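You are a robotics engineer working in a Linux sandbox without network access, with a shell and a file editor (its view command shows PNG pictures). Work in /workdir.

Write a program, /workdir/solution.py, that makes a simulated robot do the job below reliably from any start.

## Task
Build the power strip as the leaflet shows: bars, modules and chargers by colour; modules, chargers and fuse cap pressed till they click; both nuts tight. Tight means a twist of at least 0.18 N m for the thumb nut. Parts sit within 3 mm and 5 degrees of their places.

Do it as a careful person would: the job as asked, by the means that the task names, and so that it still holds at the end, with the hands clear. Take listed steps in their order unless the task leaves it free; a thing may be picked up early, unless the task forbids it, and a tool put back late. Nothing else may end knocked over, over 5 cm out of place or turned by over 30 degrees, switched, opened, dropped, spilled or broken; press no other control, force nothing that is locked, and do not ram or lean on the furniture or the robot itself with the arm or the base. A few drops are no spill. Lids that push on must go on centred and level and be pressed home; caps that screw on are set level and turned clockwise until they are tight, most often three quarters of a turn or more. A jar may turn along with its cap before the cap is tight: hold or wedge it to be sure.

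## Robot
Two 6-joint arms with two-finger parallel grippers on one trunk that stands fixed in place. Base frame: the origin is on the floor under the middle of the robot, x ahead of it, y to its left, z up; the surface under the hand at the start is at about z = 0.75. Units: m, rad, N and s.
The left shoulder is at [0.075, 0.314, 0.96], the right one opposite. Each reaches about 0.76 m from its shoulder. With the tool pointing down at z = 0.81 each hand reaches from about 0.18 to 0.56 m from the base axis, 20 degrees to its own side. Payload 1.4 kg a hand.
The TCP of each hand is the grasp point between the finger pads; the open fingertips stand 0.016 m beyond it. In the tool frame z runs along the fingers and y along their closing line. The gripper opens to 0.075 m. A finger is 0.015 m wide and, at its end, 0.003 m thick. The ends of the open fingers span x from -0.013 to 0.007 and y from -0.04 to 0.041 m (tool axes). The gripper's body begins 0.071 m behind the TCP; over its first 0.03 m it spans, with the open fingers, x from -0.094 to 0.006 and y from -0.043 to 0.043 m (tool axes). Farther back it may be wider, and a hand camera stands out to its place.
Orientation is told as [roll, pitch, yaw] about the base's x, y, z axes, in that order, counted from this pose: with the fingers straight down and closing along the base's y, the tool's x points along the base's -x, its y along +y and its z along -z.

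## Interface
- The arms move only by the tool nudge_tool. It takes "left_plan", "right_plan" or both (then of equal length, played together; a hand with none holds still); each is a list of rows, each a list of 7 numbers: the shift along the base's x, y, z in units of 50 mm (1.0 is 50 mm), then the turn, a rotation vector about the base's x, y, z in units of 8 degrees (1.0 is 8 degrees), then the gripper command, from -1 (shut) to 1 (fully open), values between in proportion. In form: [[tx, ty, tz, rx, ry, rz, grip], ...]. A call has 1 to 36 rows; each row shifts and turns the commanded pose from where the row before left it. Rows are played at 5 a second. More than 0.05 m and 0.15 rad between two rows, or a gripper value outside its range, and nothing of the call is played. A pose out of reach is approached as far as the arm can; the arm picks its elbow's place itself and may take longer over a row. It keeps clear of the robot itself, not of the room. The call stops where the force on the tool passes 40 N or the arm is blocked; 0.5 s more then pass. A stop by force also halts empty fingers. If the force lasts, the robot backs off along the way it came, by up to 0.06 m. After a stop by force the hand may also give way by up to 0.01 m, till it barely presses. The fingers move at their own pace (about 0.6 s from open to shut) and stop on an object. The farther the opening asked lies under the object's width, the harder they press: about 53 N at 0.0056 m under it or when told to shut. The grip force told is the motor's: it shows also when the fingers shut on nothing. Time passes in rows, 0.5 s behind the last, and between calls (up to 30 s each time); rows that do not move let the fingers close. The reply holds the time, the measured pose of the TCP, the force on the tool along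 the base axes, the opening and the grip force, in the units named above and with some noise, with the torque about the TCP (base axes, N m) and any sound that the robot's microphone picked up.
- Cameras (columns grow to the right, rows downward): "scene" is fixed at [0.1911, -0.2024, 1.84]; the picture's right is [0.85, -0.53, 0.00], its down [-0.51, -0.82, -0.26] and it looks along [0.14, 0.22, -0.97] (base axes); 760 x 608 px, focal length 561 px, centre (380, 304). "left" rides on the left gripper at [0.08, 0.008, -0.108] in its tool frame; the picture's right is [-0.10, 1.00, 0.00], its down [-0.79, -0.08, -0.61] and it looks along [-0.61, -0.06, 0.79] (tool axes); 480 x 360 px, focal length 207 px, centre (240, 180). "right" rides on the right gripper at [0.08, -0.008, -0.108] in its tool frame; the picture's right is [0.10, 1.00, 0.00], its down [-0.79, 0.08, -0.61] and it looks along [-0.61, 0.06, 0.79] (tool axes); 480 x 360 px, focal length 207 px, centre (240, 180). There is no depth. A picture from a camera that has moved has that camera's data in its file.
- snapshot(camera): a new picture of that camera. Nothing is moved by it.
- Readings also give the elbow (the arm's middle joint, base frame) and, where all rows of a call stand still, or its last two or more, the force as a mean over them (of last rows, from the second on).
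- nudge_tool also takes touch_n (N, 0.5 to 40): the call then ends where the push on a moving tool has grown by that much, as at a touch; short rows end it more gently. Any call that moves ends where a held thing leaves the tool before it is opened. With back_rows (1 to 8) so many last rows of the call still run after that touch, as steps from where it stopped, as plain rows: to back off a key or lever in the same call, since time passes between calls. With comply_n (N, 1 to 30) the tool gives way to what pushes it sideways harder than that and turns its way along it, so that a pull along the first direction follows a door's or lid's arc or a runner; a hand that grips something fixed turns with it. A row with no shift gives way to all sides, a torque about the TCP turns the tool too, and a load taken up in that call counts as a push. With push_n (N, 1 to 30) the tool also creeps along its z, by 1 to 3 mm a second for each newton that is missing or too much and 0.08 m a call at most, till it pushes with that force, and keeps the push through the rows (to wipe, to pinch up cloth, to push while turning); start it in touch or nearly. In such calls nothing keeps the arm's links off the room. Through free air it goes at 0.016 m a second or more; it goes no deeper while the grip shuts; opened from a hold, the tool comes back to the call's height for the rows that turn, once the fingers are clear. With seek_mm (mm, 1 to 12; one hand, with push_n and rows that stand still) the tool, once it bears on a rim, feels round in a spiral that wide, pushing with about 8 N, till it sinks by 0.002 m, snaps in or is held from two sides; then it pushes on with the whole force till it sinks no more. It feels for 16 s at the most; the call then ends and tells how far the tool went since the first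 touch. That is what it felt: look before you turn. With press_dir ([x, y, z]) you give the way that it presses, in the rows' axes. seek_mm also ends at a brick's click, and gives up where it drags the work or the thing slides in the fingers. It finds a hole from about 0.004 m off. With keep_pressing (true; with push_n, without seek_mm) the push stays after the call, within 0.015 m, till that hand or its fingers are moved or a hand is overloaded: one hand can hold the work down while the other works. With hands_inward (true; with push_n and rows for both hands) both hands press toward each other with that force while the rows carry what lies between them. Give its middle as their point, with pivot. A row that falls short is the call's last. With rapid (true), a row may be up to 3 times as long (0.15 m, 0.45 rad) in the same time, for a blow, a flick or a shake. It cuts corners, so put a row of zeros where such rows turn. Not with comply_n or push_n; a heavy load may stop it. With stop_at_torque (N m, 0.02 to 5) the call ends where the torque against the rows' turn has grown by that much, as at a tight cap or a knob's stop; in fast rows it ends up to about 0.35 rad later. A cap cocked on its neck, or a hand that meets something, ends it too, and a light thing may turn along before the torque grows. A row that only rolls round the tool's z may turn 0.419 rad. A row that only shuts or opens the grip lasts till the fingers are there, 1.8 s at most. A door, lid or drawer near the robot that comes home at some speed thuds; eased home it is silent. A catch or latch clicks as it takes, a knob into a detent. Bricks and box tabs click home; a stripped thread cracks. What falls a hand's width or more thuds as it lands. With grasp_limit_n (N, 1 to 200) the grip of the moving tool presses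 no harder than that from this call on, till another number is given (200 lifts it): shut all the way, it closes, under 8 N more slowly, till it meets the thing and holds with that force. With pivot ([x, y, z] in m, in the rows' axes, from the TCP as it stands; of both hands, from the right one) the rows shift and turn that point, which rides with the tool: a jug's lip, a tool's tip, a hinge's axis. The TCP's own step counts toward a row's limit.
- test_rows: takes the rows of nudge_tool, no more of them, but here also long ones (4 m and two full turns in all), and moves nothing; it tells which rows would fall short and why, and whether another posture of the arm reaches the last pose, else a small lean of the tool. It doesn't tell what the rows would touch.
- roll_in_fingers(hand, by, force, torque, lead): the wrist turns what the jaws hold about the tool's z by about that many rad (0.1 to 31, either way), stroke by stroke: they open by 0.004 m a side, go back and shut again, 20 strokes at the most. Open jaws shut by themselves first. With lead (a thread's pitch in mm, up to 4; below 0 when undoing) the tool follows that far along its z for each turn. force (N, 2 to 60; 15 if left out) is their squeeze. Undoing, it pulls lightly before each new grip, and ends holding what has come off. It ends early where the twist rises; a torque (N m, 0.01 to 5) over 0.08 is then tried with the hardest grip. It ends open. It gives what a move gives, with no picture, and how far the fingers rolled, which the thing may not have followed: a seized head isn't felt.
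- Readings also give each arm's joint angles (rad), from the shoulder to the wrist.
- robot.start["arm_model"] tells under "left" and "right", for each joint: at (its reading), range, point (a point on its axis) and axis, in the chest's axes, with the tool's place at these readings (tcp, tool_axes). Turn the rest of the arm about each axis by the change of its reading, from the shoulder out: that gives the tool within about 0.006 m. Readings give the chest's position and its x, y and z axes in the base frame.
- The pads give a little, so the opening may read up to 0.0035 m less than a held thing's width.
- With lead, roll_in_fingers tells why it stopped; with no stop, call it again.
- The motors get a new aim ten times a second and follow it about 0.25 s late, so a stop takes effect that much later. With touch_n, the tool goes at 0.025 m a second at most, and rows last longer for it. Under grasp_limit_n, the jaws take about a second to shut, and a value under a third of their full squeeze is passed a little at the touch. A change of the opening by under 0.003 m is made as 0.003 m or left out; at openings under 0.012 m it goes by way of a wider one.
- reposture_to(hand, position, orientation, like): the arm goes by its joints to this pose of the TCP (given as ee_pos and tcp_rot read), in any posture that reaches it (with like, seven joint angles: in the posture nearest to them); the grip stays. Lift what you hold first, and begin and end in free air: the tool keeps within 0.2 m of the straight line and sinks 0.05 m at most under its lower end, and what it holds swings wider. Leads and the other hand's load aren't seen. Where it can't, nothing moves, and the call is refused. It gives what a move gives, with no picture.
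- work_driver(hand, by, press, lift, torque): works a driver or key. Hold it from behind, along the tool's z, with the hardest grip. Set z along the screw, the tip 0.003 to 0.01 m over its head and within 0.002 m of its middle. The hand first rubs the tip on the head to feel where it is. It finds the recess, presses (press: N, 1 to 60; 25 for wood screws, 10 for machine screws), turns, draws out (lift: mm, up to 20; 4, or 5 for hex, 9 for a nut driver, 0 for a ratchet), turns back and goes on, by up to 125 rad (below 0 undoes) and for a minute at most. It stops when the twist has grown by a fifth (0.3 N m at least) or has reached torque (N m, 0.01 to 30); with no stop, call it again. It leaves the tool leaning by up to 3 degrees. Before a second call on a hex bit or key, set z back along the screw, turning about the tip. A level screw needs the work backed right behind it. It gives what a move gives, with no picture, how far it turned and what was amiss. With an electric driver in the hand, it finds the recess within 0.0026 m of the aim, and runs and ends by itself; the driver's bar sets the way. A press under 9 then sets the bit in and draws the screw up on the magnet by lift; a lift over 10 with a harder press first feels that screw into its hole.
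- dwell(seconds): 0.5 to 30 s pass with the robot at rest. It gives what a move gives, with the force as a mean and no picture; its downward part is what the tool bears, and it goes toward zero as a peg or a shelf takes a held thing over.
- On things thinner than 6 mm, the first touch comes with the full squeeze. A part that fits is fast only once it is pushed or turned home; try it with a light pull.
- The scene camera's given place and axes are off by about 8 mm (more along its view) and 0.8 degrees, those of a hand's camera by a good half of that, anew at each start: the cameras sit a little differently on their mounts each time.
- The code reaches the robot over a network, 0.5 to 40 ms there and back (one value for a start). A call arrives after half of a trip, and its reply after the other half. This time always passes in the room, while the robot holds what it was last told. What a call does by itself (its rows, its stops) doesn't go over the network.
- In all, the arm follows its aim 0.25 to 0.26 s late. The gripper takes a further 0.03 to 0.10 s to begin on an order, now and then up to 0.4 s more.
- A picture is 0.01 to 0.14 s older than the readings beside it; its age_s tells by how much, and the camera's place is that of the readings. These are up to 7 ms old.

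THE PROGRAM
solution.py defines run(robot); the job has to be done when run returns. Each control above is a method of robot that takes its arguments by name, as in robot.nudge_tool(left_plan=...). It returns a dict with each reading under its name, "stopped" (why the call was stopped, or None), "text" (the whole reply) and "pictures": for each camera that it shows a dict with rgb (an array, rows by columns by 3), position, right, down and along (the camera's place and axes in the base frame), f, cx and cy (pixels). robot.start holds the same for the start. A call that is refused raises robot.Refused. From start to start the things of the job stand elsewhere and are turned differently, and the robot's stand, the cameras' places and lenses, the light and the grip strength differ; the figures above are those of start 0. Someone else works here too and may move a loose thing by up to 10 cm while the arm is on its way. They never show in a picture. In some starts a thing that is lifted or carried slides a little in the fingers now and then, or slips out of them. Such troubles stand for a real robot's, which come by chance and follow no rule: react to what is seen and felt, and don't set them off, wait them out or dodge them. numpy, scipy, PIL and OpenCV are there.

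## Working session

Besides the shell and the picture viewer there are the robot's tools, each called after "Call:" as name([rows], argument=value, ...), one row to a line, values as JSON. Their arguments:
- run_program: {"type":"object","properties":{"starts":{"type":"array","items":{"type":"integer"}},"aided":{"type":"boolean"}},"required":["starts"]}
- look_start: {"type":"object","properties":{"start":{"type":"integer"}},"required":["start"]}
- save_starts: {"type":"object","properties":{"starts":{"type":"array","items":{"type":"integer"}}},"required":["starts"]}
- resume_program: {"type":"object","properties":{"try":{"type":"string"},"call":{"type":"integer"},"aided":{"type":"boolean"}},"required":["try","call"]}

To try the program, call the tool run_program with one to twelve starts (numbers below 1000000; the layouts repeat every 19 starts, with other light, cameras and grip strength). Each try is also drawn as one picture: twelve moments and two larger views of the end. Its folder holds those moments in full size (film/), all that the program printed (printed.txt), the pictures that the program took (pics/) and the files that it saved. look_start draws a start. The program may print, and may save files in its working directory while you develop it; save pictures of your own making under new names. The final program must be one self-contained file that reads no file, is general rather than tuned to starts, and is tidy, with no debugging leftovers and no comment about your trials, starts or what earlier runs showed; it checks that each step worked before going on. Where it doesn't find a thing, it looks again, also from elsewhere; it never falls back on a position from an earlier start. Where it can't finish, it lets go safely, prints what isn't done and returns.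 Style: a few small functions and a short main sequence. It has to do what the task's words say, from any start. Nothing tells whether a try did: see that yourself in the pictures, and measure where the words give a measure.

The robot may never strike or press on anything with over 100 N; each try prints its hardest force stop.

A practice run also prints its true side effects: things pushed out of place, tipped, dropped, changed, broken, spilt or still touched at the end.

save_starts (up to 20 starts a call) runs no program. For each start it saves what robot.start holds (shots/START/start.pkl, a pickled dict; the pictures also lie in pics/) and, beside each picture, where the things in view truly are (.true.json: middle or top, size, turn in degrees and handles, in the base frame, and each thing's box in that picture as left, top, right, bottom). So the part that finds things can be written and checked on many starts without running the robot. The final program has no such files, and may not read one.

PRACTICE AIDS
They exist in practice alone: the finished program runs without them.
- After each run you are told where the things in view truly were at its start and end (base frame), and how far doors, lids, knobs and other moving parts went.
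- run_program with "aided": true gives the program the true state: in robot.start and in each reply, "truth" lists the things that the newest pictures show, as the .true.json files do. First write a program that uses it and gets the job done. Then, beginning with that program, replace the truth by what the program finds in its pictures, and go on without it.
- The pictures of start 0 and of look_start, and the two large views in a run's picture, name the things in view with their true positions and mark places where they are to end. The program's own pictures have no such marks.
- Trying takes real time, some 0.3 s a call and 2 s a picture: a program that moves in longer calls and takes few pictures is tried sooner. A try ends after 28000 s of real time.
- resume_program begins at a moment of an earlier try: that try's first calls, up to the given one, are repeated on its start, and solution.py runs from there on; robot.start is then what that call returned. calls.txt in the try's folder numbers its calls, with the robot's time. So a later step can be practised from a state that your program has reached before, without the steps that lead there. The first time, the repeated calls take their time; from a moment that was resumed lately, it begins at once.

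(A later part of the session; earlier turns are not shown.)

```bash
cd /workdir; ./lg 017 "^see|shot|^#.*w [0-9.]*$|^route|KEEP|miss|TRUE chassis" 150 | head -170
```

```text
===== green bar
way green bar 3.7605 [(0, 280, 3)] 4 3
 TRUE green bar est [531.9 166.6 761.3] 93.1 true {[0.529, 0.164, 0.761], 'yaw': -87.0, 'tilt': 0}
 TRUE green bar est [530.6 167.3 787.7] 93.0 true {[0.527, 0.165, 0.787], 'yaw': -87.0, 'tilt': 0}
in hand [ 0.2 0.1 -0.1 0.1 0.1 0.2]
 off 42.0 [-0.6 -0.8 29. 0.4 -0.3 -0.1] [0. 0.] False [ 0.5 0.1 -0.7]
 off 29.3 [ 1.7 0. 21.9 -0. -0.3 -0.2] [0. 0.] False [-1.1 0.2 -0.6]
 off 21.8 [ 1. -0.1 17.4 0.1 0.2 0.1] [0. 0.] False [-2. 2.4 0.8]
 off 17.5 [ 2.4 1.2 15.7 -0. -0.6 -0.1] [0. 0.] False [-1.3 1.6 0.1]
 off 15.6 [ 2.4 1.2 12.7 0.5 -0.9 -0.1] [0. 0.] False [ 0.8 -1.7 2.9]
 off 13.2 [ 2. 1.2 13. 0.5 -1. -0.1] [0. 0.] True [ 1.4 -0.9 2.6]
 off 13.3 [-2.3 -2.1 9.5 -0. -0.2 0.1] [-0. 0.] False [0. 0.1 0.4]
 off 9.1 [-1.5 -1. 4.7 -0.3 0.1 0. ] [-0. 0.] False [-1.1 1.6 -1.2]
 off 4.7 [-0.5 0.2 2.4 -0.1 -0. 0.1] [-0. 0.] False [ 0.2 0. -0.6]
 off [-2.1 -0.2 1.1 -0. 0.5 0.1]
PRESSED False [-2.8 -0.1 -0.7 -0.2 0.6 0.2]
PLACED green bar True [-2.3 -0. -0.5 -0.2 0.1 -0.2]
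 TRUE green bar est [389.5 -25.2 766.6] 92.9 true {[0.388, -0.027, 0.767], 'yaw': -87.0, 'tilt': 0}
===== blue bar
way blue bar 3.7842 [(0, 297, 3)] 4 2
 TRUE blue bar est [465.9 162.7 759.8] 93.0 true {[0.463, 0.16, 0.761], 'yaw': -87.0, 'tilt': 0}
 TRUE blue bar est [465.4 164. 786.6] 92.6 true {[0.463, 0.162, 0.787], 'yaw': -87.0, 'tilt': 0}
in hand [ 0.5 -0.1 0.4 0.3 0.2 0.4]
 off 42.4 [ 1.2 0.3 27.7 0.2 -0.4 -0.1] [0. 0.] False [ 0.9 -0.4 -0.6]
 off 27.7 [-0.6 -0.5 23. 0. 0.1 0.1] [0. 0.] False [0.6 0.2 0.3]
 off 22.9 [-0.3 0.1 19.1 -0.1 0.2 -0.1] [0. 0.] False [ 0.1 0.1 -0.1]
 off 19.0 [ 0.3 0.2 15.6 0. -0.1 0.4] [0. 0.] False [ 0.8 0.1 -0.4]
 off 15.4 [-0.2 0.4 12.6 -0.2 0.1 -0.2] [0. 0.] False [ 0.5 0.7 -0.4]
 off 12.8 [-0.4 -0.3 9.9 -0.2 0.1 0.3] [0. 0.] False [-1.7 1.6 -1.1]
 off 10.0 [-0.8 -0.2 4.5 -0.2 0.2 -0.2] [0. 0.] False [ 0.7 -0.1 -0.2]
 off 4.4 [-0.2 -0.1 -0.5 -0.2 0.1 -0.1] [0. 0.] False [-0.5 0.5 -0.5]
 off [-0.4 0.3 -0. -0.3 0.3 0. ]
PRESSED False [ 0.9 0.1 -0.8 -0.8 0.1 -0. ]
PLACED blue bar True [ 1. -0.1 -0.8 -0.8 -0.1 0.1]
 TRUE blue bar est [408.5 -27.7 766.3] 93.2 true {[0.407, -0.029, 0.767], 'yaw': -87.0, 'tilt': 0}
===== deck
way deck 3.368 [(1, 87, 1)] 1 2
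 TRUE deck est [ 543.1 -194.7 766.8] -93.6 true {[0.541, -0.195, 0.766], 'yaw': -94.0, 'tilt': 0}
 TRUE deck est [ 539.4 -195.6 791.8] -93.5 true {[0.537, -0.195, 0.791], 'yaw': -93.0, 'tilt': 1}
in hand [ 0.3 0. 0.2 -0.4 -0.2 0.2]
 off 67.1 [ 0.7 -0.6 53.3 -0.1 0.3 0.4] [0. 0.] False [ 0.1 0.1 -0.5]
 off 53.4 [-0.3 0.4 45.7 0.1 -0. -0.2] [0. 0.] False [ 1.5 1. -0.2]
 off 45.6 [ 0.2 -0.1 41.3 0.1 -0.1 0.1] [0. 0.] False [-0.1 -0.7 -1. ]
 off 41.2 [ 0.5 -0.7 36.4 -0.2 -0.2 -0.1] [0. 0.] False [-0.2 -0.9 -0.6]
 off 36.5 [-0.3 0.7 31. 0.1 -0.1 -0.1] [0. 0.] False [-0.2 0.8 -0.7]
 off [-0.1 -0.9 1.6 -0.3 -0.2 -0. ]
PRESSED False [-1.2 0.1 1.9 -0.3 -0.2 0.1]
PLACED deck True [-1.2 0.1 2.3 -0.3 -0.4 0.1]
 TRUE deck est [389.7 -26.4 782.9] -86.8 true {[0.388, -0.028, 0.782], 'yaw': -87.0, 'tilt': 0}
===== black module
way black module 3.1259 [(0, 97, 2)] 2 2
 TRUE black module est [246.7 269.6 765.9] 105.9 true {[0.246, 0.267, 0.766], 'yaw': -74.0, 'tilt': 0}
 TRUE black module est [248.8 271.6 796.2] 106.1 true {[0.248, 0.269, 0.796], 'yaw': -74.0, 'tilt': 0}
in hand [ 0.3 -0.1 -1.1 0. 0.3 0.2]
 off 26.9 [-0.7 -0.5 12.5 0. 0.2 0.2] [0. 0.] False [-1.3 1.5 -0.6]
 off 12.3 [-0.3 -1. 6.8 -0.2 -0. -0.2] [0. 0.] False [-1.8 0.7 -0.2]
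 off 6.6 [0.2 0.3 3.6 0.1 0.1 0.1] [0. 0.] False [-1.2 0.5 0.8]
 off 3.7 [ 1.1 0.3 2. 0.1 -0.1 -0.1] [0. 0.] False [ 2. -1.3 -0.1]
 off [ 0.3 -0.1 1.3 -0.1 0.1 -0. ]
#257 313.4 l 4 at [384.2 97.9 804. ] lag [ -4.5 9.1 -40.1] F [ 0.5 -0.4 15.8] w 39.3 heard: snap
PRESSED False [0.1 0.3 0.1 0.3 0.2 0.1]
PLACED black module True [-0.7 -0.5 0.4 -0.8 -0. -0. ]
 TRUE black module est [382.5 97.9 796.5] 93.1 true {[0.381, 0.097, 0.799], 'yaw': -87.0, 'tilt': 0}
===== grey module
way grey module 3.1863 [(0, 26, 2)] 2 2
 TRUE grey module est [315.3 274.7 765.2] 99.4 true {[0.314, 0.272, 0.765], 'yaw': -81.0, 'tilt': 0}
 TRUE grey module est [316. 273.6 796.6] 99.0 true {[0.315, 0.27, 0.796], 'yaw': -81.0, 'tilt': 0}
in hand [ 0.4 0.1 -1.5 -0.5 0.6 -0. ]
 off 27.8 [ 1.5 -1. 13.5 0.2 -0.1 -0.6] [0. 0.] False [-1.7 1.7 0.1]
 off 13.8 [ 0.2 0. 9.3 -0.1 -0.3 0.1] [0. 0.] False [ 0.1 -0.7 -0.3]
 off 9.1 [-0.7 0. 6.2 0.1 0.1 -0.1] [0. 0.] False [0.6 0.4 0.2]
 off 6.1 [0.1 0.4 2.8 0.1 0.1 0.2] [0. 0.] False [ 0.6 -0.6 -0.6]
 off 2.6 [ 0.4 -0.5 2.3 0. 0.1 -0.3] [0. 0.] True [ 1.4 -1.1 0.8]
 off [-0.7 0. 1.9 0. 0.2 0.1]
#292 355.2 l 4 at [385.3 47.4 804.2] lag [-18.4 8.3 -42.8] F [-1.2 -1.1 16.5] w 39.2 heard: snap
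PRESSED False [ 0.8 0.1 0.3 0.2 -0. 0.2]
PLACED grey module True [0.6 0.4 0.4 0.6 0.2 0.3]
 TRUE grey module est [385.8 46.4 795.8] 93.4 true {[0.385, 0.047, 0.799], 'yaw': -87.0, 'tilt': 0}
===== white module
way white module 3.3911 [(0, 8, 1)] 2 2
 TRUE white module est [226.8 370.2 765. ] 22.0 true {[0.227, 0.366, 0.764], 'yaw': 22.0, 'tilt': 0}
 TRUE white module est [227.3 371.1 795.3] 21.4 true {[0.227, 0.367, 0.794], 'yaw': 22.0, 'tilt': 0}
in hand [ 0.5 -0.1 0.9 0. -0.5 0.3]
 off 31.1 [-1.8 -0.1 15.4 -0.1 0.1 0.1] [0. 0.] False [-0.9 2.6 -0.5]
 off 16.1 [-0. 0.3 9.1 -0.1 -0.2 0. ] [0. 0.] False [ 0.8 -0.8 0.1]
 off 9.2 [-1. -0.9 5.3 -0.2 0.1 -0.1] [0. 0.] False [ 1.9 -1.6 0.5]
 off 5.0 [-0.3 -0. 2.6 -0.1 0.2 0. ] [0. 0.] False [-2.9 3.6 -0.6]
 off 2.8 [ 0.2 1. 2.5 0.1 0.2 -0.2] [0. 0.] True [-0.8 1.5 1.4]
 off 2.8 [-0. 0. 2.7 0.1 0.1 0.3] [-0. 0.] True [ 1.9 -1. 3.3]
 off 2.5 [-0.1 0.1 2.5 -0.2 0.1 -0.3] [ 0. -0.] True [-1. 1.3 1.7]
 off 2.5 [ 0.1 0.2 2.6 -0.1 0.3 0.4] [0.2 0.2] True [-0.1 -0.1 1.3]
 off 2.8 [0.2 0.6 2.7 0.1 0. 0.1] [-0.4 -0.1] True [ 1.2 -0.3 2.9]
 off 2.7 [ 2.7 0.3 5.6 0.3 -0.4 -0.1] [ 0.4 -0.3] True [ 0.6 -0.1 3.4]
 off 5.7 [-1.1 -0. 2.8 -0. -0.2 -0.2] [-0.2 0.6] False [ 0.4 -0.7 1.6]
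 off 2.7 [ 0. 0.6 2.7 0.1 -0.1 -0. ] [-0.2 0.6] True [-1.1 0.8 1.2]
 off 2.7 [-0.4 0.4 2.6 0.1 0. 0.1] [-0.3 -0.6] True [ 0.5 -1.8 2.6]
 off 2.7 [ 0.5 0.4 2.9 -0.1 0. -0.3] [0.7 0.3] True [0.1 0.4 2.6]
 off 2.8 [-0.6 0.9 2.6 0.2 0.1 0.2] [-0.7 0.3] True [ 2.3 -2.7 3.7]
 off 2.7 [ 0.1 -0.5 2.8 -0. 0. -0.2] [ 0.4 -0.8] True [0.4 0.4 1.1]
 off 2.6 [-0.8 0.2 2.6 0.1 0.2 0.2] [0.3 0.9] True [ 0.5 -0.1 3.8]
 off [ 0.2 -0.3 2.6 -0. 0.3 -0.1]
#355 431.6 l 4 at [387.3 -4.4 806.5] lag [-18.3 5. -50. ] F [-2.6 3. 16.6] w 39.5 heard: snap
PRESSED False [-0.6 -0.1 1.2 -0.1 0.7 0.1]
PLACED white module True [-1.3 0.3 2.4 0.1 0.5 0.5]
 TRUE white module est [388.4 -1.7 796.5] -86.4 true {[0.387, -0.004, 0.797], 'yaw': -87.0, 'tilt': 0}
===== red module
way red module 3.4163 [(0, 10, 1)] 2 2
 TRUE red module est [401.1 229.8 762.7] -87.1 true {[0.399, 0.227, 0.764], 'yaw': -87.0, 'tilt': 0}
 TRUE red module est [400.8 229.7 791.9] -87.5 true {[0.4, 0.227, 0.792], 'yaw': -87.0, 'tilt': 0}
in hand [ 0.5 -0.3 0.1 0.3 -0.2 -0.1]
 off 29.5 [-0.2 0.4 14.2 0. 0.1 -0.3] [0. 0.] False [ 0.5 -0.4 0.7]
 off 14.4 [-1.6 -2.2 6.3 -0.4 0.2 0.3] [0. 0.] False [ 0.6 -0.9 -0.4]
 off 6.1 [-0. -0. 1.6 0.1 -0.2 -0.2] [0. 0.] False [-0.5 0.6 0. ]
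 off 3.0 [-0.2 0.4 2.8 0.1 -0.1 0.2] [0. 0.] True [-0.8 1.4 1. ]
 off 2.7 [ 0.9 1.2 4.5 0.3 -0.2 -0.2] [-0. 0.] True [0.3 1. 1.3]
 off 4.6 [-0.2 -0.5 2.7 0.1 -0. 0.2] [ 0. -0.] False [ 0.1 -0.8 3.8]
 off 2.5 [-0.2 -0.2 2.3 -0.1 -0.1 -0. ] [ 0. -0.] True [-1.6 1.1 1.7]
 off [-0.1 0.2 2.3 0. 0. 0. ]
#394 480.9 l 5 at [389.4 -53.1 804.5] lag [-26.2 24.3 -57.2] F [ 1.4 0.1 18.1] w 39.5 heard: snap
PRESSED False [-0.8 -0.1 1.5 -0.4 0. 0.2]
PLACED red module True [-1.7 0. 2.5 -0.1 0.3 -0. ]
 TRUE red module est [391.1 -51.2 796.6] -87.0 true {[0.39, -0.055, 0.797], 'yaw': -87.0, 'tilt': 0}
===== blue module
way blue module 4.4145 [(0, 30, 2)] 2 2
 TRUE blue module est [248.9 179.9 763.1] 58.9 true {[0.248, 0.178, 0.764], 'yaw': 59.0, 'tilt': 0}
 TRUE blue module est [248.6 181.1 794.8] 58.4 true {[0.247, 0.18, 0.795], 'yaw': 59.0, 'tilt': 0}
in hand [-0.3 -0.2 -1.9 -0.1 0.4 0.2]
 off 30.4 [-0.6 -1. 14.6 -0. 0.2 -0.2] [0. 0.] False [1.3 0. 0.1]
 off 14.2 [ 0.1 -1. 8. -0.2 0. 0.1] [0. 0.] False [ 3.1 -2.4 0.2]
 off 7.2 [-0. -0.3 2.8 0.1 0.1 0.1] [0. 0.] False [ 0.1 -0.1 0.8]
 off 3.1 [ 1. -0.7 1.6 -0. -0.1 -0.2] [0. 0.] False [-0.8 -0.3 5. ]
 off [ 0.6 -0.2 1.9 -0.1 0.1 0.1]
#430 529.3 l 5 at [391.7 -99.2 801.6] lag [-33.3 44.5 -67. ] F [ 0.3 -0.2 17. ] w 42.8 heard: snap
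PRESSED False [ 0.8 -0.6 0.2 -0.9 -0.1 0.2]
PLACED blue module True [-0.1 -0.3 1.2 -0.7 -0. 0.1]
 TRUE blue module est [ 393.6 -102.7 795.3] 93.1 true {[0.391, -0.105, 0.797], 'yaw': 94.0, 'tilt': 0}
===== green module
way green module 5.0586 [(0, 14, 1)] 2 2
 TRUE green module est [416.6 470.6 764. ] 72.6 true {[0.414, 0.467, 0.764], 'yaw': 73.0, 'tilt': 0}
 TRUE green module est [417. 470.6 792.3] 73.0 true {[0.415, 0.467, 0.792], 'yaw': 73.0, 'tilt': 0}
in hand [ 0.1 0. -1.8 -0.3 0.9 0.1]
 off 32.2 [-0.7 0.9 15.1 0. 0.6 0.2] [0. 0.] False [-0.2 0.3 0.5]
 off 14.9 [-0.8 -0.2 3.9 -0.1 -0. -0.1] [0. 0.] False [ 1. -1.6 -0.3]
 off 3.4 [-0.1 -0.4 2.1 -0.1 0.1 0. ] [0. 0.] False [-3.6 3.8 1.1]
 off 3.1 [-1. 0.2 3.3 -0.3 -0.1 0.2] [0. 0.] True [-0.4 1. 0.3]
 off 3.1 [-0.2 -0.3 2.9 0.3 0.2 -0.1] [-0. 0.] True [-2.3 2.6 0.8]
 off 3.1 [ 4. 1.5 5.8 0.2 -0.7 -0. ] [ 0. -0.] True [ 1.7 -0.2 2.5]
 off 5.8 [-1.8 -0.9 4.3 0.1 0.1 -0. ] [0.2 0.2] False [ 0.3 -1. 0.2]
 off 4.3 [-1. -0.1 3.5 -0.1 0.2 0.1] [0.2 0.2] True [0.6 0. 3. ]
 off 3.2 [ 1.2 1.3 5.3 0.3 -0.5 -0. ] [-0.4 -0.1] True [-1. 0.1 1.2]
 off 5.8 [-1.6 -0.8 4.5 -0.1 0.1 -0. ] [ 0.4 -0.3] False [-0.5 -0.9 0.6]
 off 4.3 [-0.6 -0. 4.3 -0.3 0.3 0.2] [ 0.4 -0.3] True [-0.6 -0.4 1. ]
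 off 4.1 [ 0.3 0.9 5.4 0.1 -0. -0.3] [-0.2 0.6] True [0.1 0.6 0.9]
 off 5.6 [ 0.4 -0.4 5.3 0.1 -0.1 0.2] [-0.3 -0.6] True [1. 1.8 3.2]
 off 5.4 [ 0.6 -0.5 5.8 0. -0. -0.3] [0.7 0.3] True [0. 1. 1.8]
 off 5.7 [-0.8 -0.5 4.1 -0.2 0.3 0.4] [-0.7 0.3] False [0.7 0.1 0.4]
 off 4.0 [-0.8 -0.3 3.5 -0.2 0.2 -0.2] [-0.7 0.3] True [ 0.6 -0.3 1.9]
 off 3.4 [ 3.2 1.4 5.4 0.2 -0.6 0.2] [ 0.4 -0.8] True [-0.8 0.5 0.5]
 off 5.7 [-0.6 0.2 3.7 0. 0.1 -0.1] [0.3 0.9] False [-0.2 0.2 1.6]
 off 3.5 [-0.9 -0. 3.5 -0.1 0.3 -0.1] [0.3 0.9] True [ 0.4 -1.1 3. ]
 off 3.5 [-1.2 0.1 3.4 0. 0.1 0.3] [-0.8 -0.5] True [-0.1 0.7 1.8]
 off 3.6 [ 2.6 0.9 5.8 0. -0.3 -0.2] [ 1. -0.2] True [-1.2 -0.3 0. ]
 off 5.8 [-1.6 0.1 3.9 0.1 0.2 0.3] [-0.6 0.8] False [-0.3 0.3 2.2]
 off 3.7 [-1.1 -0.2 3.5 -0.2 0.3 -0.2] [-0.6 0.8] True [ 0.2 0.9 -0.1]
 off 3.7 [-0.9 -0.4 3.6 -0.1 0.1 0.3] [-0.1 -1.1] True [-0.2 0.6 0.5]
 off 4.0 [ 2.3 2.9 6.4 0.3 -0.6 0. ] [0.9 0.7] True [ 1.2 -1.4 2.1]
 off 6.5 [-1.7 -0.1 4. 0. 0.1 -0.2] [-1.2 0. ] False [-0.4 1.8 2.4]
 off 3.8 [-1.8 0.1 3.7 0. 0.1 0.1] [-1.2 0. ] True [ 2.1 -2.5 3.8]
 off 3.7 [ 3.7 -1.2 6.2 0.3 -0.4 -0. ] [ 0.9 -0.8] True [1.7 0.7 1.4]
 off 6.3 [-1.7 -0.3 3.9 0.3 0.2 -0.3] [-0.1 1.2] False [-1.5 3.3 0. ]
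```

```bash
cd /workdir && ls -la . src && wc -l src/*.py
```

```text
.:
total 1268
drwxr-xr-x  9 agent agent   4096 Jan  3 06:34 .
drwxr-xr-x 22 root  root    4096 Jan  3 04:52 ..
-rw-r--r--  1 agent agent 600294 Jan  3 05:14 ba.pkl
-rw-r--r--  1 agent agent   4963 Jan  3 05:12 ba.py
-rw-r--r--  1 agent agent    786 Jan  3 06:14 build.py
-rw-r--r--  1 agent agent   1617 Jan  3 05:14 dims.json
drwxr-xr-x  2 agent agent   4096 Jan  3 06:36 exp
-rw-r--r--  1 agent agent   1355 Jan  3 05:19 fing.pkl
-rw-r--r--  1 agent agent   2578 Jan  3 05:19 fing.py
-rw-r--r--  1 agent agent    532 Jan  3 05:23 lay.py
-rwxr-xr-x  1 agent agent    362 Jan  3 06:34 lg
-rw-r--r--  1 agent agent   2994 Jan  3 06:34 lib.py
-rw-r--r--  1 agent agent   4366 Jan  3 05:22 models.py
drwxr-xr-x  2 agent agent   4096 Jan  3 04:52 pics
-rw-r--r--  1 agent agent 116599 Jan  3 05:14 res.pkl
drwxr-xr-x 31 agent agent   4096 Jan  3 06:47 runs
-rw-r--r--  1 agent agent   1546 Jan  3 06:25 sh.py
drwxr-xr-x 21 agent agent   4096 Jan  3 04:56 shots
-rw-r--r--  1 agent agent 401025 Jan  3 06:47 solution.py
drwxr-xr-x  2 agent agent   4096 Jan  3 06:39 src
drwxr-xr-x  3 agent agent   4096 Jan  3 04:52 start0
-rw-r--r--  1 agent agent   1097 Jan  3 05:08 t1.py
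-rw-r--r--  1 agent agent   1008 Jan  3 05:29 t10.py
-rw-r--r--  1 agent agent   1275 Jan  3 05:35 t11.py
-rw-r--r--  1 agent agent   2596 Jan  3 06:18 t12.py
-rw-r--r--  1 agent agent   1158 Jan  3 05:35 t13.py
-rw-r--r--  1 agent agent   1868 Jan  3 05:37 t14.py
-rw-r--r--  1 agent agent    922 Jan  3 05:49 t15.py
-rw-r--r--  1 agent agent    774 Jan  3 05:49 t16.py
-rw-r--r--  1 agent agent    457 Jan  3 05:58 t17.py
-rw-r--r--  1 agent agent    564 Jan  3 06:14 t18.py
-rw-r--r--  1 agent agent   1011 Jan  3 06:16 t19.py
-rw-r--r--  1 agent agent   1119 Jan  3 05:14 t2.py
-rw-r--r--  1 agent agent    730 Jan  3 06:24 t20.py
-rw-r--r--  1 agent agent    505 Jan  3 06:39 t21.py
-rw-r--r--  1 agent agent   2190 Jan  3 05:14 t3.py
-rw-r--r--  1 agent agent   1783 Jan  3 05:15 t4.py
-rw-r--r--  1 agent agent   1051 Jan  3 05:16 t5.py
-rw-r--r--  1 agent agent   2828 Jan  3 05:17 t6.py
-rw-r--r--  1 agent agent   1024 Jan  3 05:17 t7.py
-rw-r--r--  1 agent agent   1468 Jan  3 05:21 t8.py
-rw-r--r--  1 agent agent    696 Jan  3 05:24 t9.py
drwxr-xr-x  2 agent agent   4096 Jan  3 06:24 v

src:
total 96
drwxr-xr-x 2 agent agent  4096 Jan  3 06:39 .
drwxr-xr-x 9 agent agent  4096 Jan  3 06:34 ..
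-rw-r--r-- 1 agent agent  2186 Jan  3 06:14 a_geo.py
-rw-r--r-- 1 agent agent  3518 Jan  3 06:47 b_shape.py
-rw-r--r-- 1 agent agent  5142 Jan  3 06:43 c_parts.py
-rw-r--r-- 1 agent agent 10739 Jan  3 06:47 d_view.py
-rw-r--r-- 1 agent agent  3130 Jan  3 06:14 dbg.py
-rw-r--r-- 1 agent agent  7820 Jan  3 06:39 e_arm.py
-rw-r--r-- 1 agent agent  7010 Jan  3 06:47 f_world.py
-rw-r--r-- 1 agent agent  3426 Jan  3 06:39 g_motion.py
-rw-r--r-- 1 agent agent 10016 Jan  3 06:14 h_find.py
-rw-r--r-- 1 agent agent  8070 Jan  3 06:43 i_plan.py
-rw-r--r-- 1 agent agent  3834 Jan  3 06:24 j_survey.py
-rw-r--r-- 1 agent agent  7351 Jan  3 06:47 k_skills.py
-rw-r--r-- 1 agent agent   677 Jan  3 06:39 z_main.py
   96 src/a_geo.py
   66 src/b_shape.py
   89 src/c_parts.py
  185 src/d_view.py
   52 src/dbg.py
  135 src/e_arm.py
  155 src/f_world.py
   72 src/g_motion.py
  193 src/h_find.py
  143 src/i_plan.py
   80 src/j_survey.py
  160 src/k_skills.py
   14 src/z_main.py
 1440 total
```

```bash
cd /workdir && cat src/a_geo.py src/b_shape.py src/c_parts.py
```

```text
import time  #D
from contextlib import contextmanager

import cv2
import numpy as np
from scipy import fft
from scipy.spatial import ConvexHull
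from scipy.spatial.transform import Rotation

MM, DEG = 1e-3, np.pi / 180
TABLE = 0.75
X, Y, Z = np.eye(3)


# ---------------------------------------------------------------- poses

def turn(vector):
    return cv2.Rodrigues(np.array(vector, float))[0]


def turn_vector(matrix):
    return Rotation.from_matrix(matrix).as_rotvec()


def pose(place=(0, 0, 0), axes=np.eye(3)):
    T = np.eye(4)
    T[:3, :3], T[:3, 3] = axes, place
    return T


def turned(axis, degrees):
    return pose(axes=turn(axis * degrees * DEG))


def shifted(x=0.0, y=0.0, z=0.0):
    """A shift given in millimetres."""
    return pose(np.array([x, y, z]) * MM)


def inv(T):
    return pose(-T[:3, :3].T @ T[:3, 3], T[:3, :3].T)


def apply(T, points):
    return points @ T[:3, :3].T + T[:3, 3]


def moved(T, step):
    """T shifted by step[:3] and turned about its own origin by step[3:], along the parent's axes."""
    return pose(T[:3, 3] + step[:3], turn(step[3:]) @ T[:3, :3] if len(step) > 3 else T[:3, :3])


def many_moved(T, steps):
    poses = np.tile(T, (len(steps), 1, 1))
    poses[:, :3, 3] += steps[:, :3]
    poses[:, :3, :3] = Rotation.from_rotvec(steps[:, 3:]).as_matrix() @ T[:3, :3]
    return poses


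def gap(T, origin):
    """The step that moves origin to T."""
    return np.r_[T[:3, 3] - origin[:3, 3], turn_vector(T[:3, :3] @ origin[:3, :3].T)]


def size(v):
    return np.linalg.norm(v, axis=-1)


def unit(v):
    return v / np.maximum(size(v), 1e-12)[..., None]


def heading(v):
    return np.arctan2(v[1], v[0]) / DEG


def cross_matrix(v):
    return np.array([[0, -v[2], v[1]], [v[2], 0, -v[0]], [-v[1], v[0], 0]])


def carried(origin, place):
    """How a step of a frame at origin moves a frame at place that rides on it."""
    matrix = np.eye(6)
    matrix[:3, 3:] = cross_matrix(origin[:3, 3] - place[:3, 3])
    return matrix


def both(axes):
    return np.kron(np.eye(2), axes)


def doubt(mm, degrees):
    """Standard deviations of a pose."""
    return np.r_[np.ones(3) * mm * MM, np.ones(3) * degrees * DEG]


# ---------------------------------------------------------------- shapes

class Shape:
    """Convex solids, each (corners in mm, colour, edge radius), with sample points on their edges."""

    def __init__(self, solids, spacing=2.0):
        self.solids = [corners * MM for corners, _, _ in solids]
        self.corners, self.body = np.vstack(self.solids), max(self.solids, key=lambda solid: np.ptp(solid, axis=0).prod())
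        self.colours = np.array([COLOURS[colour] for _, colour, _ in solids])
        self.matt = np.array([colour not in ("chrome", "brass", "hole") for _, colour, _ in solids])
        planes, rows, self.first, offset = [], [], [], 0
        for index, (corners, _, radius) in enumerate(solids):
            hull = ConvexHull(corners * MM)
            printed = np.ptp(corners, axis=0).min() < 0.15
            self.first.append(sum(map(len, planes)))
            planes.append(np.unique(hull.equations.round(7), axis=0))
            for a, b in {(a, b) for a, near in enumerate(hull.neighbors) for b in near if a < b}:
                na, nb = hull.equations[a, :3], hull.equations[b, :3]
                i, j = np.intersect1d(hull.simplices[a], hull.simplices[b])
                if na @ nb > 0.9999 or (printed and i < len(corners) / 2):
                    continue
                count = int(max(1, round(size(corners[i] - corners[j]) / spacing)))
                rows += [[offset + i, offset + j, (k + 0.5) / count, index, radius * MM, *na, *nb] for k in range(count)]
            offset += len(corners)
        self.planes = np.vstack(planes).astype(np.float32)
        rows = np.array(rows)
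        self.ends, self.part = rows[:, :2].astype(int), rows[:, 2:3]
        start, end = self.corners[self.ends.T]
        self.points, self.tangents = start + (end - start) * self.part, unit(end - start)
        self.owner, self.radius = rows[:, 3].astype(int), rows[:, 4:5]
        self.faces, self.lines = rows[:, 5:].reshape(-1, 2, 3), self.ends @ [len(self.corners), 1]
        self.low, self.high = self.corners.min(0), self.corners.max(0)

    def cast(self, T, rays):
        """Depth and solid first met by each camera ray, with the shape at T in the camera's frame."""
        normals = self.planes[:, :3] @ T[:3, :3].T.astype(np.float32)
        height = (normals @ T[:3, 3] - self.planes[:, 3]).astype(np.float32)
        slope = normals @ rays.T.astype(np.float32) + np.float32(1e-12)
        depth = height[:, None] / slope
        enter = np.maximum.reduceat(np.where(slope < 0, depth, 0), self.first)
        leave = np.minimum.reduceat(np.where(slope > 0, depth, 9), self.first)
        enter[(enter >= leave) | (enter <= 0)] = 9
        return enter.min(0), enter.argmin(0)


def prism(outline, z0, z1, colour, at=(0, 0), radius=0.0):
    outline = np.array(outline, float) + at
    return np.vstack([np.c_[outline, np.full(len(outline), z)] for z in (z0, z1)]), colour, radius


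def oblong(length, width, corner=0.0):
    signs = np.array([[1, 1], [-1, 1], [-1, -1], [1, -1]])
    angles = np.linspace(0, 90, 4) * DEG if corner else [0]
    return [s * [length / 2 - corner, width / 2 - corner] + corner * np.array([np.cos(a + k * np.pi / 2), np.sin(a + k * np.pi / 2)])
            for k, s in enumerate(signs) for a in angles]


def disc(diameter, sides=16):
    angles = np.arange(sides) * 2 * np.pi / sides
    return np.c_[np.cos(angles), np.sin(angles)] * diameter / 2


def decal(outline, z, colour, at=(0, 0)):
    return prism(outline, z, z + 0.1, colour, at)


COLOURS = {
    "slate": (0.43, 0.44, 0.45), "black": (0.24, 0.24, 0.25), "hole": (0.05, 0.05, 0.05), "grey": (0.60, 0.61, 0.63),
    "silver": (0.95, 0.96, 0.97), "white": (1.05, 1.05, 1.05), "brown": (0.50, 0.33, 0.23), "green": (0.28, 0.60, 0.35),
    "blue": (0.26, 0.43, 0.79), "red": (0.86, 0.29, 0.26), "tan": (0.66, 0.46, 0.29), "brass": (0.64, 0.53, 0.26),
    "orange": (1.06, 0.62, 0.30), "yellow": (0.91, 0.73, 0.22), "chrome": (0.7, 0.7, 0.7), "paper": (0.8, 0.8, 0.76)}
BARS = {"brown": -19, "green": 0, "blue": 19}
BAYS = {"black": -125, "grey": -75, "white": -25, "red": 25, "blue": 75, "green": 125}
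CHARGERS = ("white", "red", "blue")
ENDS = (-1, 1)
STUD, STUD_TOP = 172, 69


def chassis_solids():
    solids = [prism(oblong(390, 74), 0, 6, "slate")]
    for end in ENDS:
        solids += [prism(oblong(43.5, 57.5), 6, 26, "black", (end * 168.2, 0)),
                   prism(disc(5.1, 12), 26, STUD_TOP - 1, "chrome", (end * STUD, 0))]
    for colour, y in BARS.items():
        solids.append(decal(oblong(200, 6.2), 6, colour, (0, y)))
        solids += [prism(oblong(12, 3), 6, 17, colour, (end * 135.3, y + side * 3.8)) for end in ENDS for side in ENDS]
    return solids


def bar_solids(colour):
    return [prism(oblong(289, 3), -9, 9, "brass", radius=1), prism(oblong(220, 3.2), -5.4, 5.4, colour)]


def deck_solids():
    solids = [prism(oblong(380, 56, 4), 0, 4, "tan")]
    for end in ENDS:
        solids += [decal(disc(6.2, 12), 4, "hole", (end * STUD, 0)), prism(oblong(299, 2), 4, 9, "tan", (0, end * 23.5)),
                   prism(oblong(2, 45), 4, 9, "tan", (end * 148.5, 0))]
    solids += [prism(oblong(5, 45), 4, 9, "tan", (x, 0)) for x in range(-100, 101, 50)]
    return solids + [decal(oblong(42.5, 42.5), 4, colour, (x, 0)) for colour, x in BAYS.items()]


def module_solids(colour):
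    labels = [decal(oblong(15, 4.4), 28, "grey", (0, 16.1 * end)) for end in ENDS]
    tops = {"black": [prism(disc(13.6), 28, 32, "black"), decal(disc(7.4, 12), 32, "hole"), *labels],
            "grey": [prism(oblong(15.6, 23.7), 28, 30.5, "red")],
            "green": [decal(oblong(4.6, 12.4), 28, "hole", (8 * end, 0)) for end in ENDS]}
    slots = [decal(oblong(7, 2.4), 28, "hole", (0, 6.35 * end)) for end in ENDS]
    body = [prism(oblong(44, 44), 0, 4, colour, radius=1), prism(oblong(40, 40, 3), 4, 28, colour, radius=0.5)]
    return body + tops.get(colour, slots)


def plate_solids():
    solids = [prism(oblong(8.7, 41.3), 0, 4, "silver", (x, 0)) for x in range(-100, 101, 50)]
    for end in ENDS:
        outline = [p for p in oblong(380, 58, 4) if p[0] * end > 0] + [(end * 145.65, side * 29) for side in ENDS]
        solids += [prism(outline, 0, 4, "silver"), decal(disc(6.2, 12), 4, "slate", (end * STUD, 0)),
                   prism(oblong(291.3, 8.35), 0, 4, "silver", (0, end * 24.825))]
    return solids


def charger_solids(colour):
    blades = [prism(oblong(6.3, 1.5), -16, 0, "chrome", (0, 6.35 * end)) for end in ENDS]
    return [prism(oblong(22, 33, 3), 0, 44, colour, radius=0.7), decal(oblong(5, 12.5), 44, "hole"), *blades]


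def holder_solids(length, width, height, holes):
    tabs = [prism(oblong(12, 14), 0, 2, "grey", (end * (length / 2 + 6), 0)) for end in ENDS]
    return [prism(oblong(length, width, 4), 0, height, "grey"), *tabs] + [decal(disc(17), height, "black", (x, 0)) for x in holes]


def finger_solids(side):
    rings = [[(x, side * y, z) for x in xy[:2] for y in xy[2:]] for z, *xy in FINGER_LEVELS]
    return [(np.array(a + b), "black", 0) for a, b in zip(rings, rings[1:])]


# Levels of a finger: z, then x of its far and near edge, then y of its inner and outer face.
FINGER_LEVELS = np.array([(-69, -72, 5, 4, 25.3), (-51.3, -65, 6.9, 3.3, 23.8), (-12.1, -29, 6.5, 0.9, 7.6), (15, -4.2, 6.3, 0.2, 2.7)])
SHAPES = {name: Shape(solids) for name, solids in {
    "chassis": chassis_solids(), "deck": deck_solids(), "face plate": plate_solids(),
    **{colour + " bar": bar_solids(colour) for colour in BARS},
    **{colour + " module": module_solids(colour) for colour in BAYS},
    **{colour + " charger": charger_solids(colour) for colour in CHARGERS},
    "end block": [prism(oblong(34, 56, 4), 0, 20, "orange", radius=0.7), decal(disc(6.2, 12), 20, "hole")],
    "thumb nut": [prism(disc(28.6, 8), 0, 16, "black"), decal(disc(5.8, 12), 16, "hole")],
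    "fuse": [prism(disc(6.3, 12), 0, 32, "chrome")], "fuse cap": [prism(disc(21, 24), 0, 24, "yellow", radius=0.5)],
    "leaflet": [prism(oblong(200 - x, 428), 1.73 * x, 1.73 * x + 26, "paper", (100 + x / 2, 0)) for x in range(0, 170, 15)],
    "leaflet foot": [prism(oblong(3, 428), 0, 3, "grey", (x, 0)) for x in (-4, 4)],
    "fuse holder": holder_solids(30, 26, 12, []), "charger holder": holder_solids(174, 40, 18, [-58, 0, 58])}.items()}
FINGERS = {side: Shape(finger_solids(side)) for side in ENDS}
PALM = Shape([prism(oblong(100, 90), -125, -66, "black", (-44, 0))])
FINGER_OUTLINE = np.array([(-44.8, 2.1, -29.1), (-16.7, 0.2, 1.2), (-4.2, 0.2, 15.05), (6.05, 0.33, 15), (6.3, 2.73, 14.95),
                           (6.5, 7.63, -12.2), (6.9, 23.75, -51.4), (4.1, 25.3, -66.5)]) * MM
```

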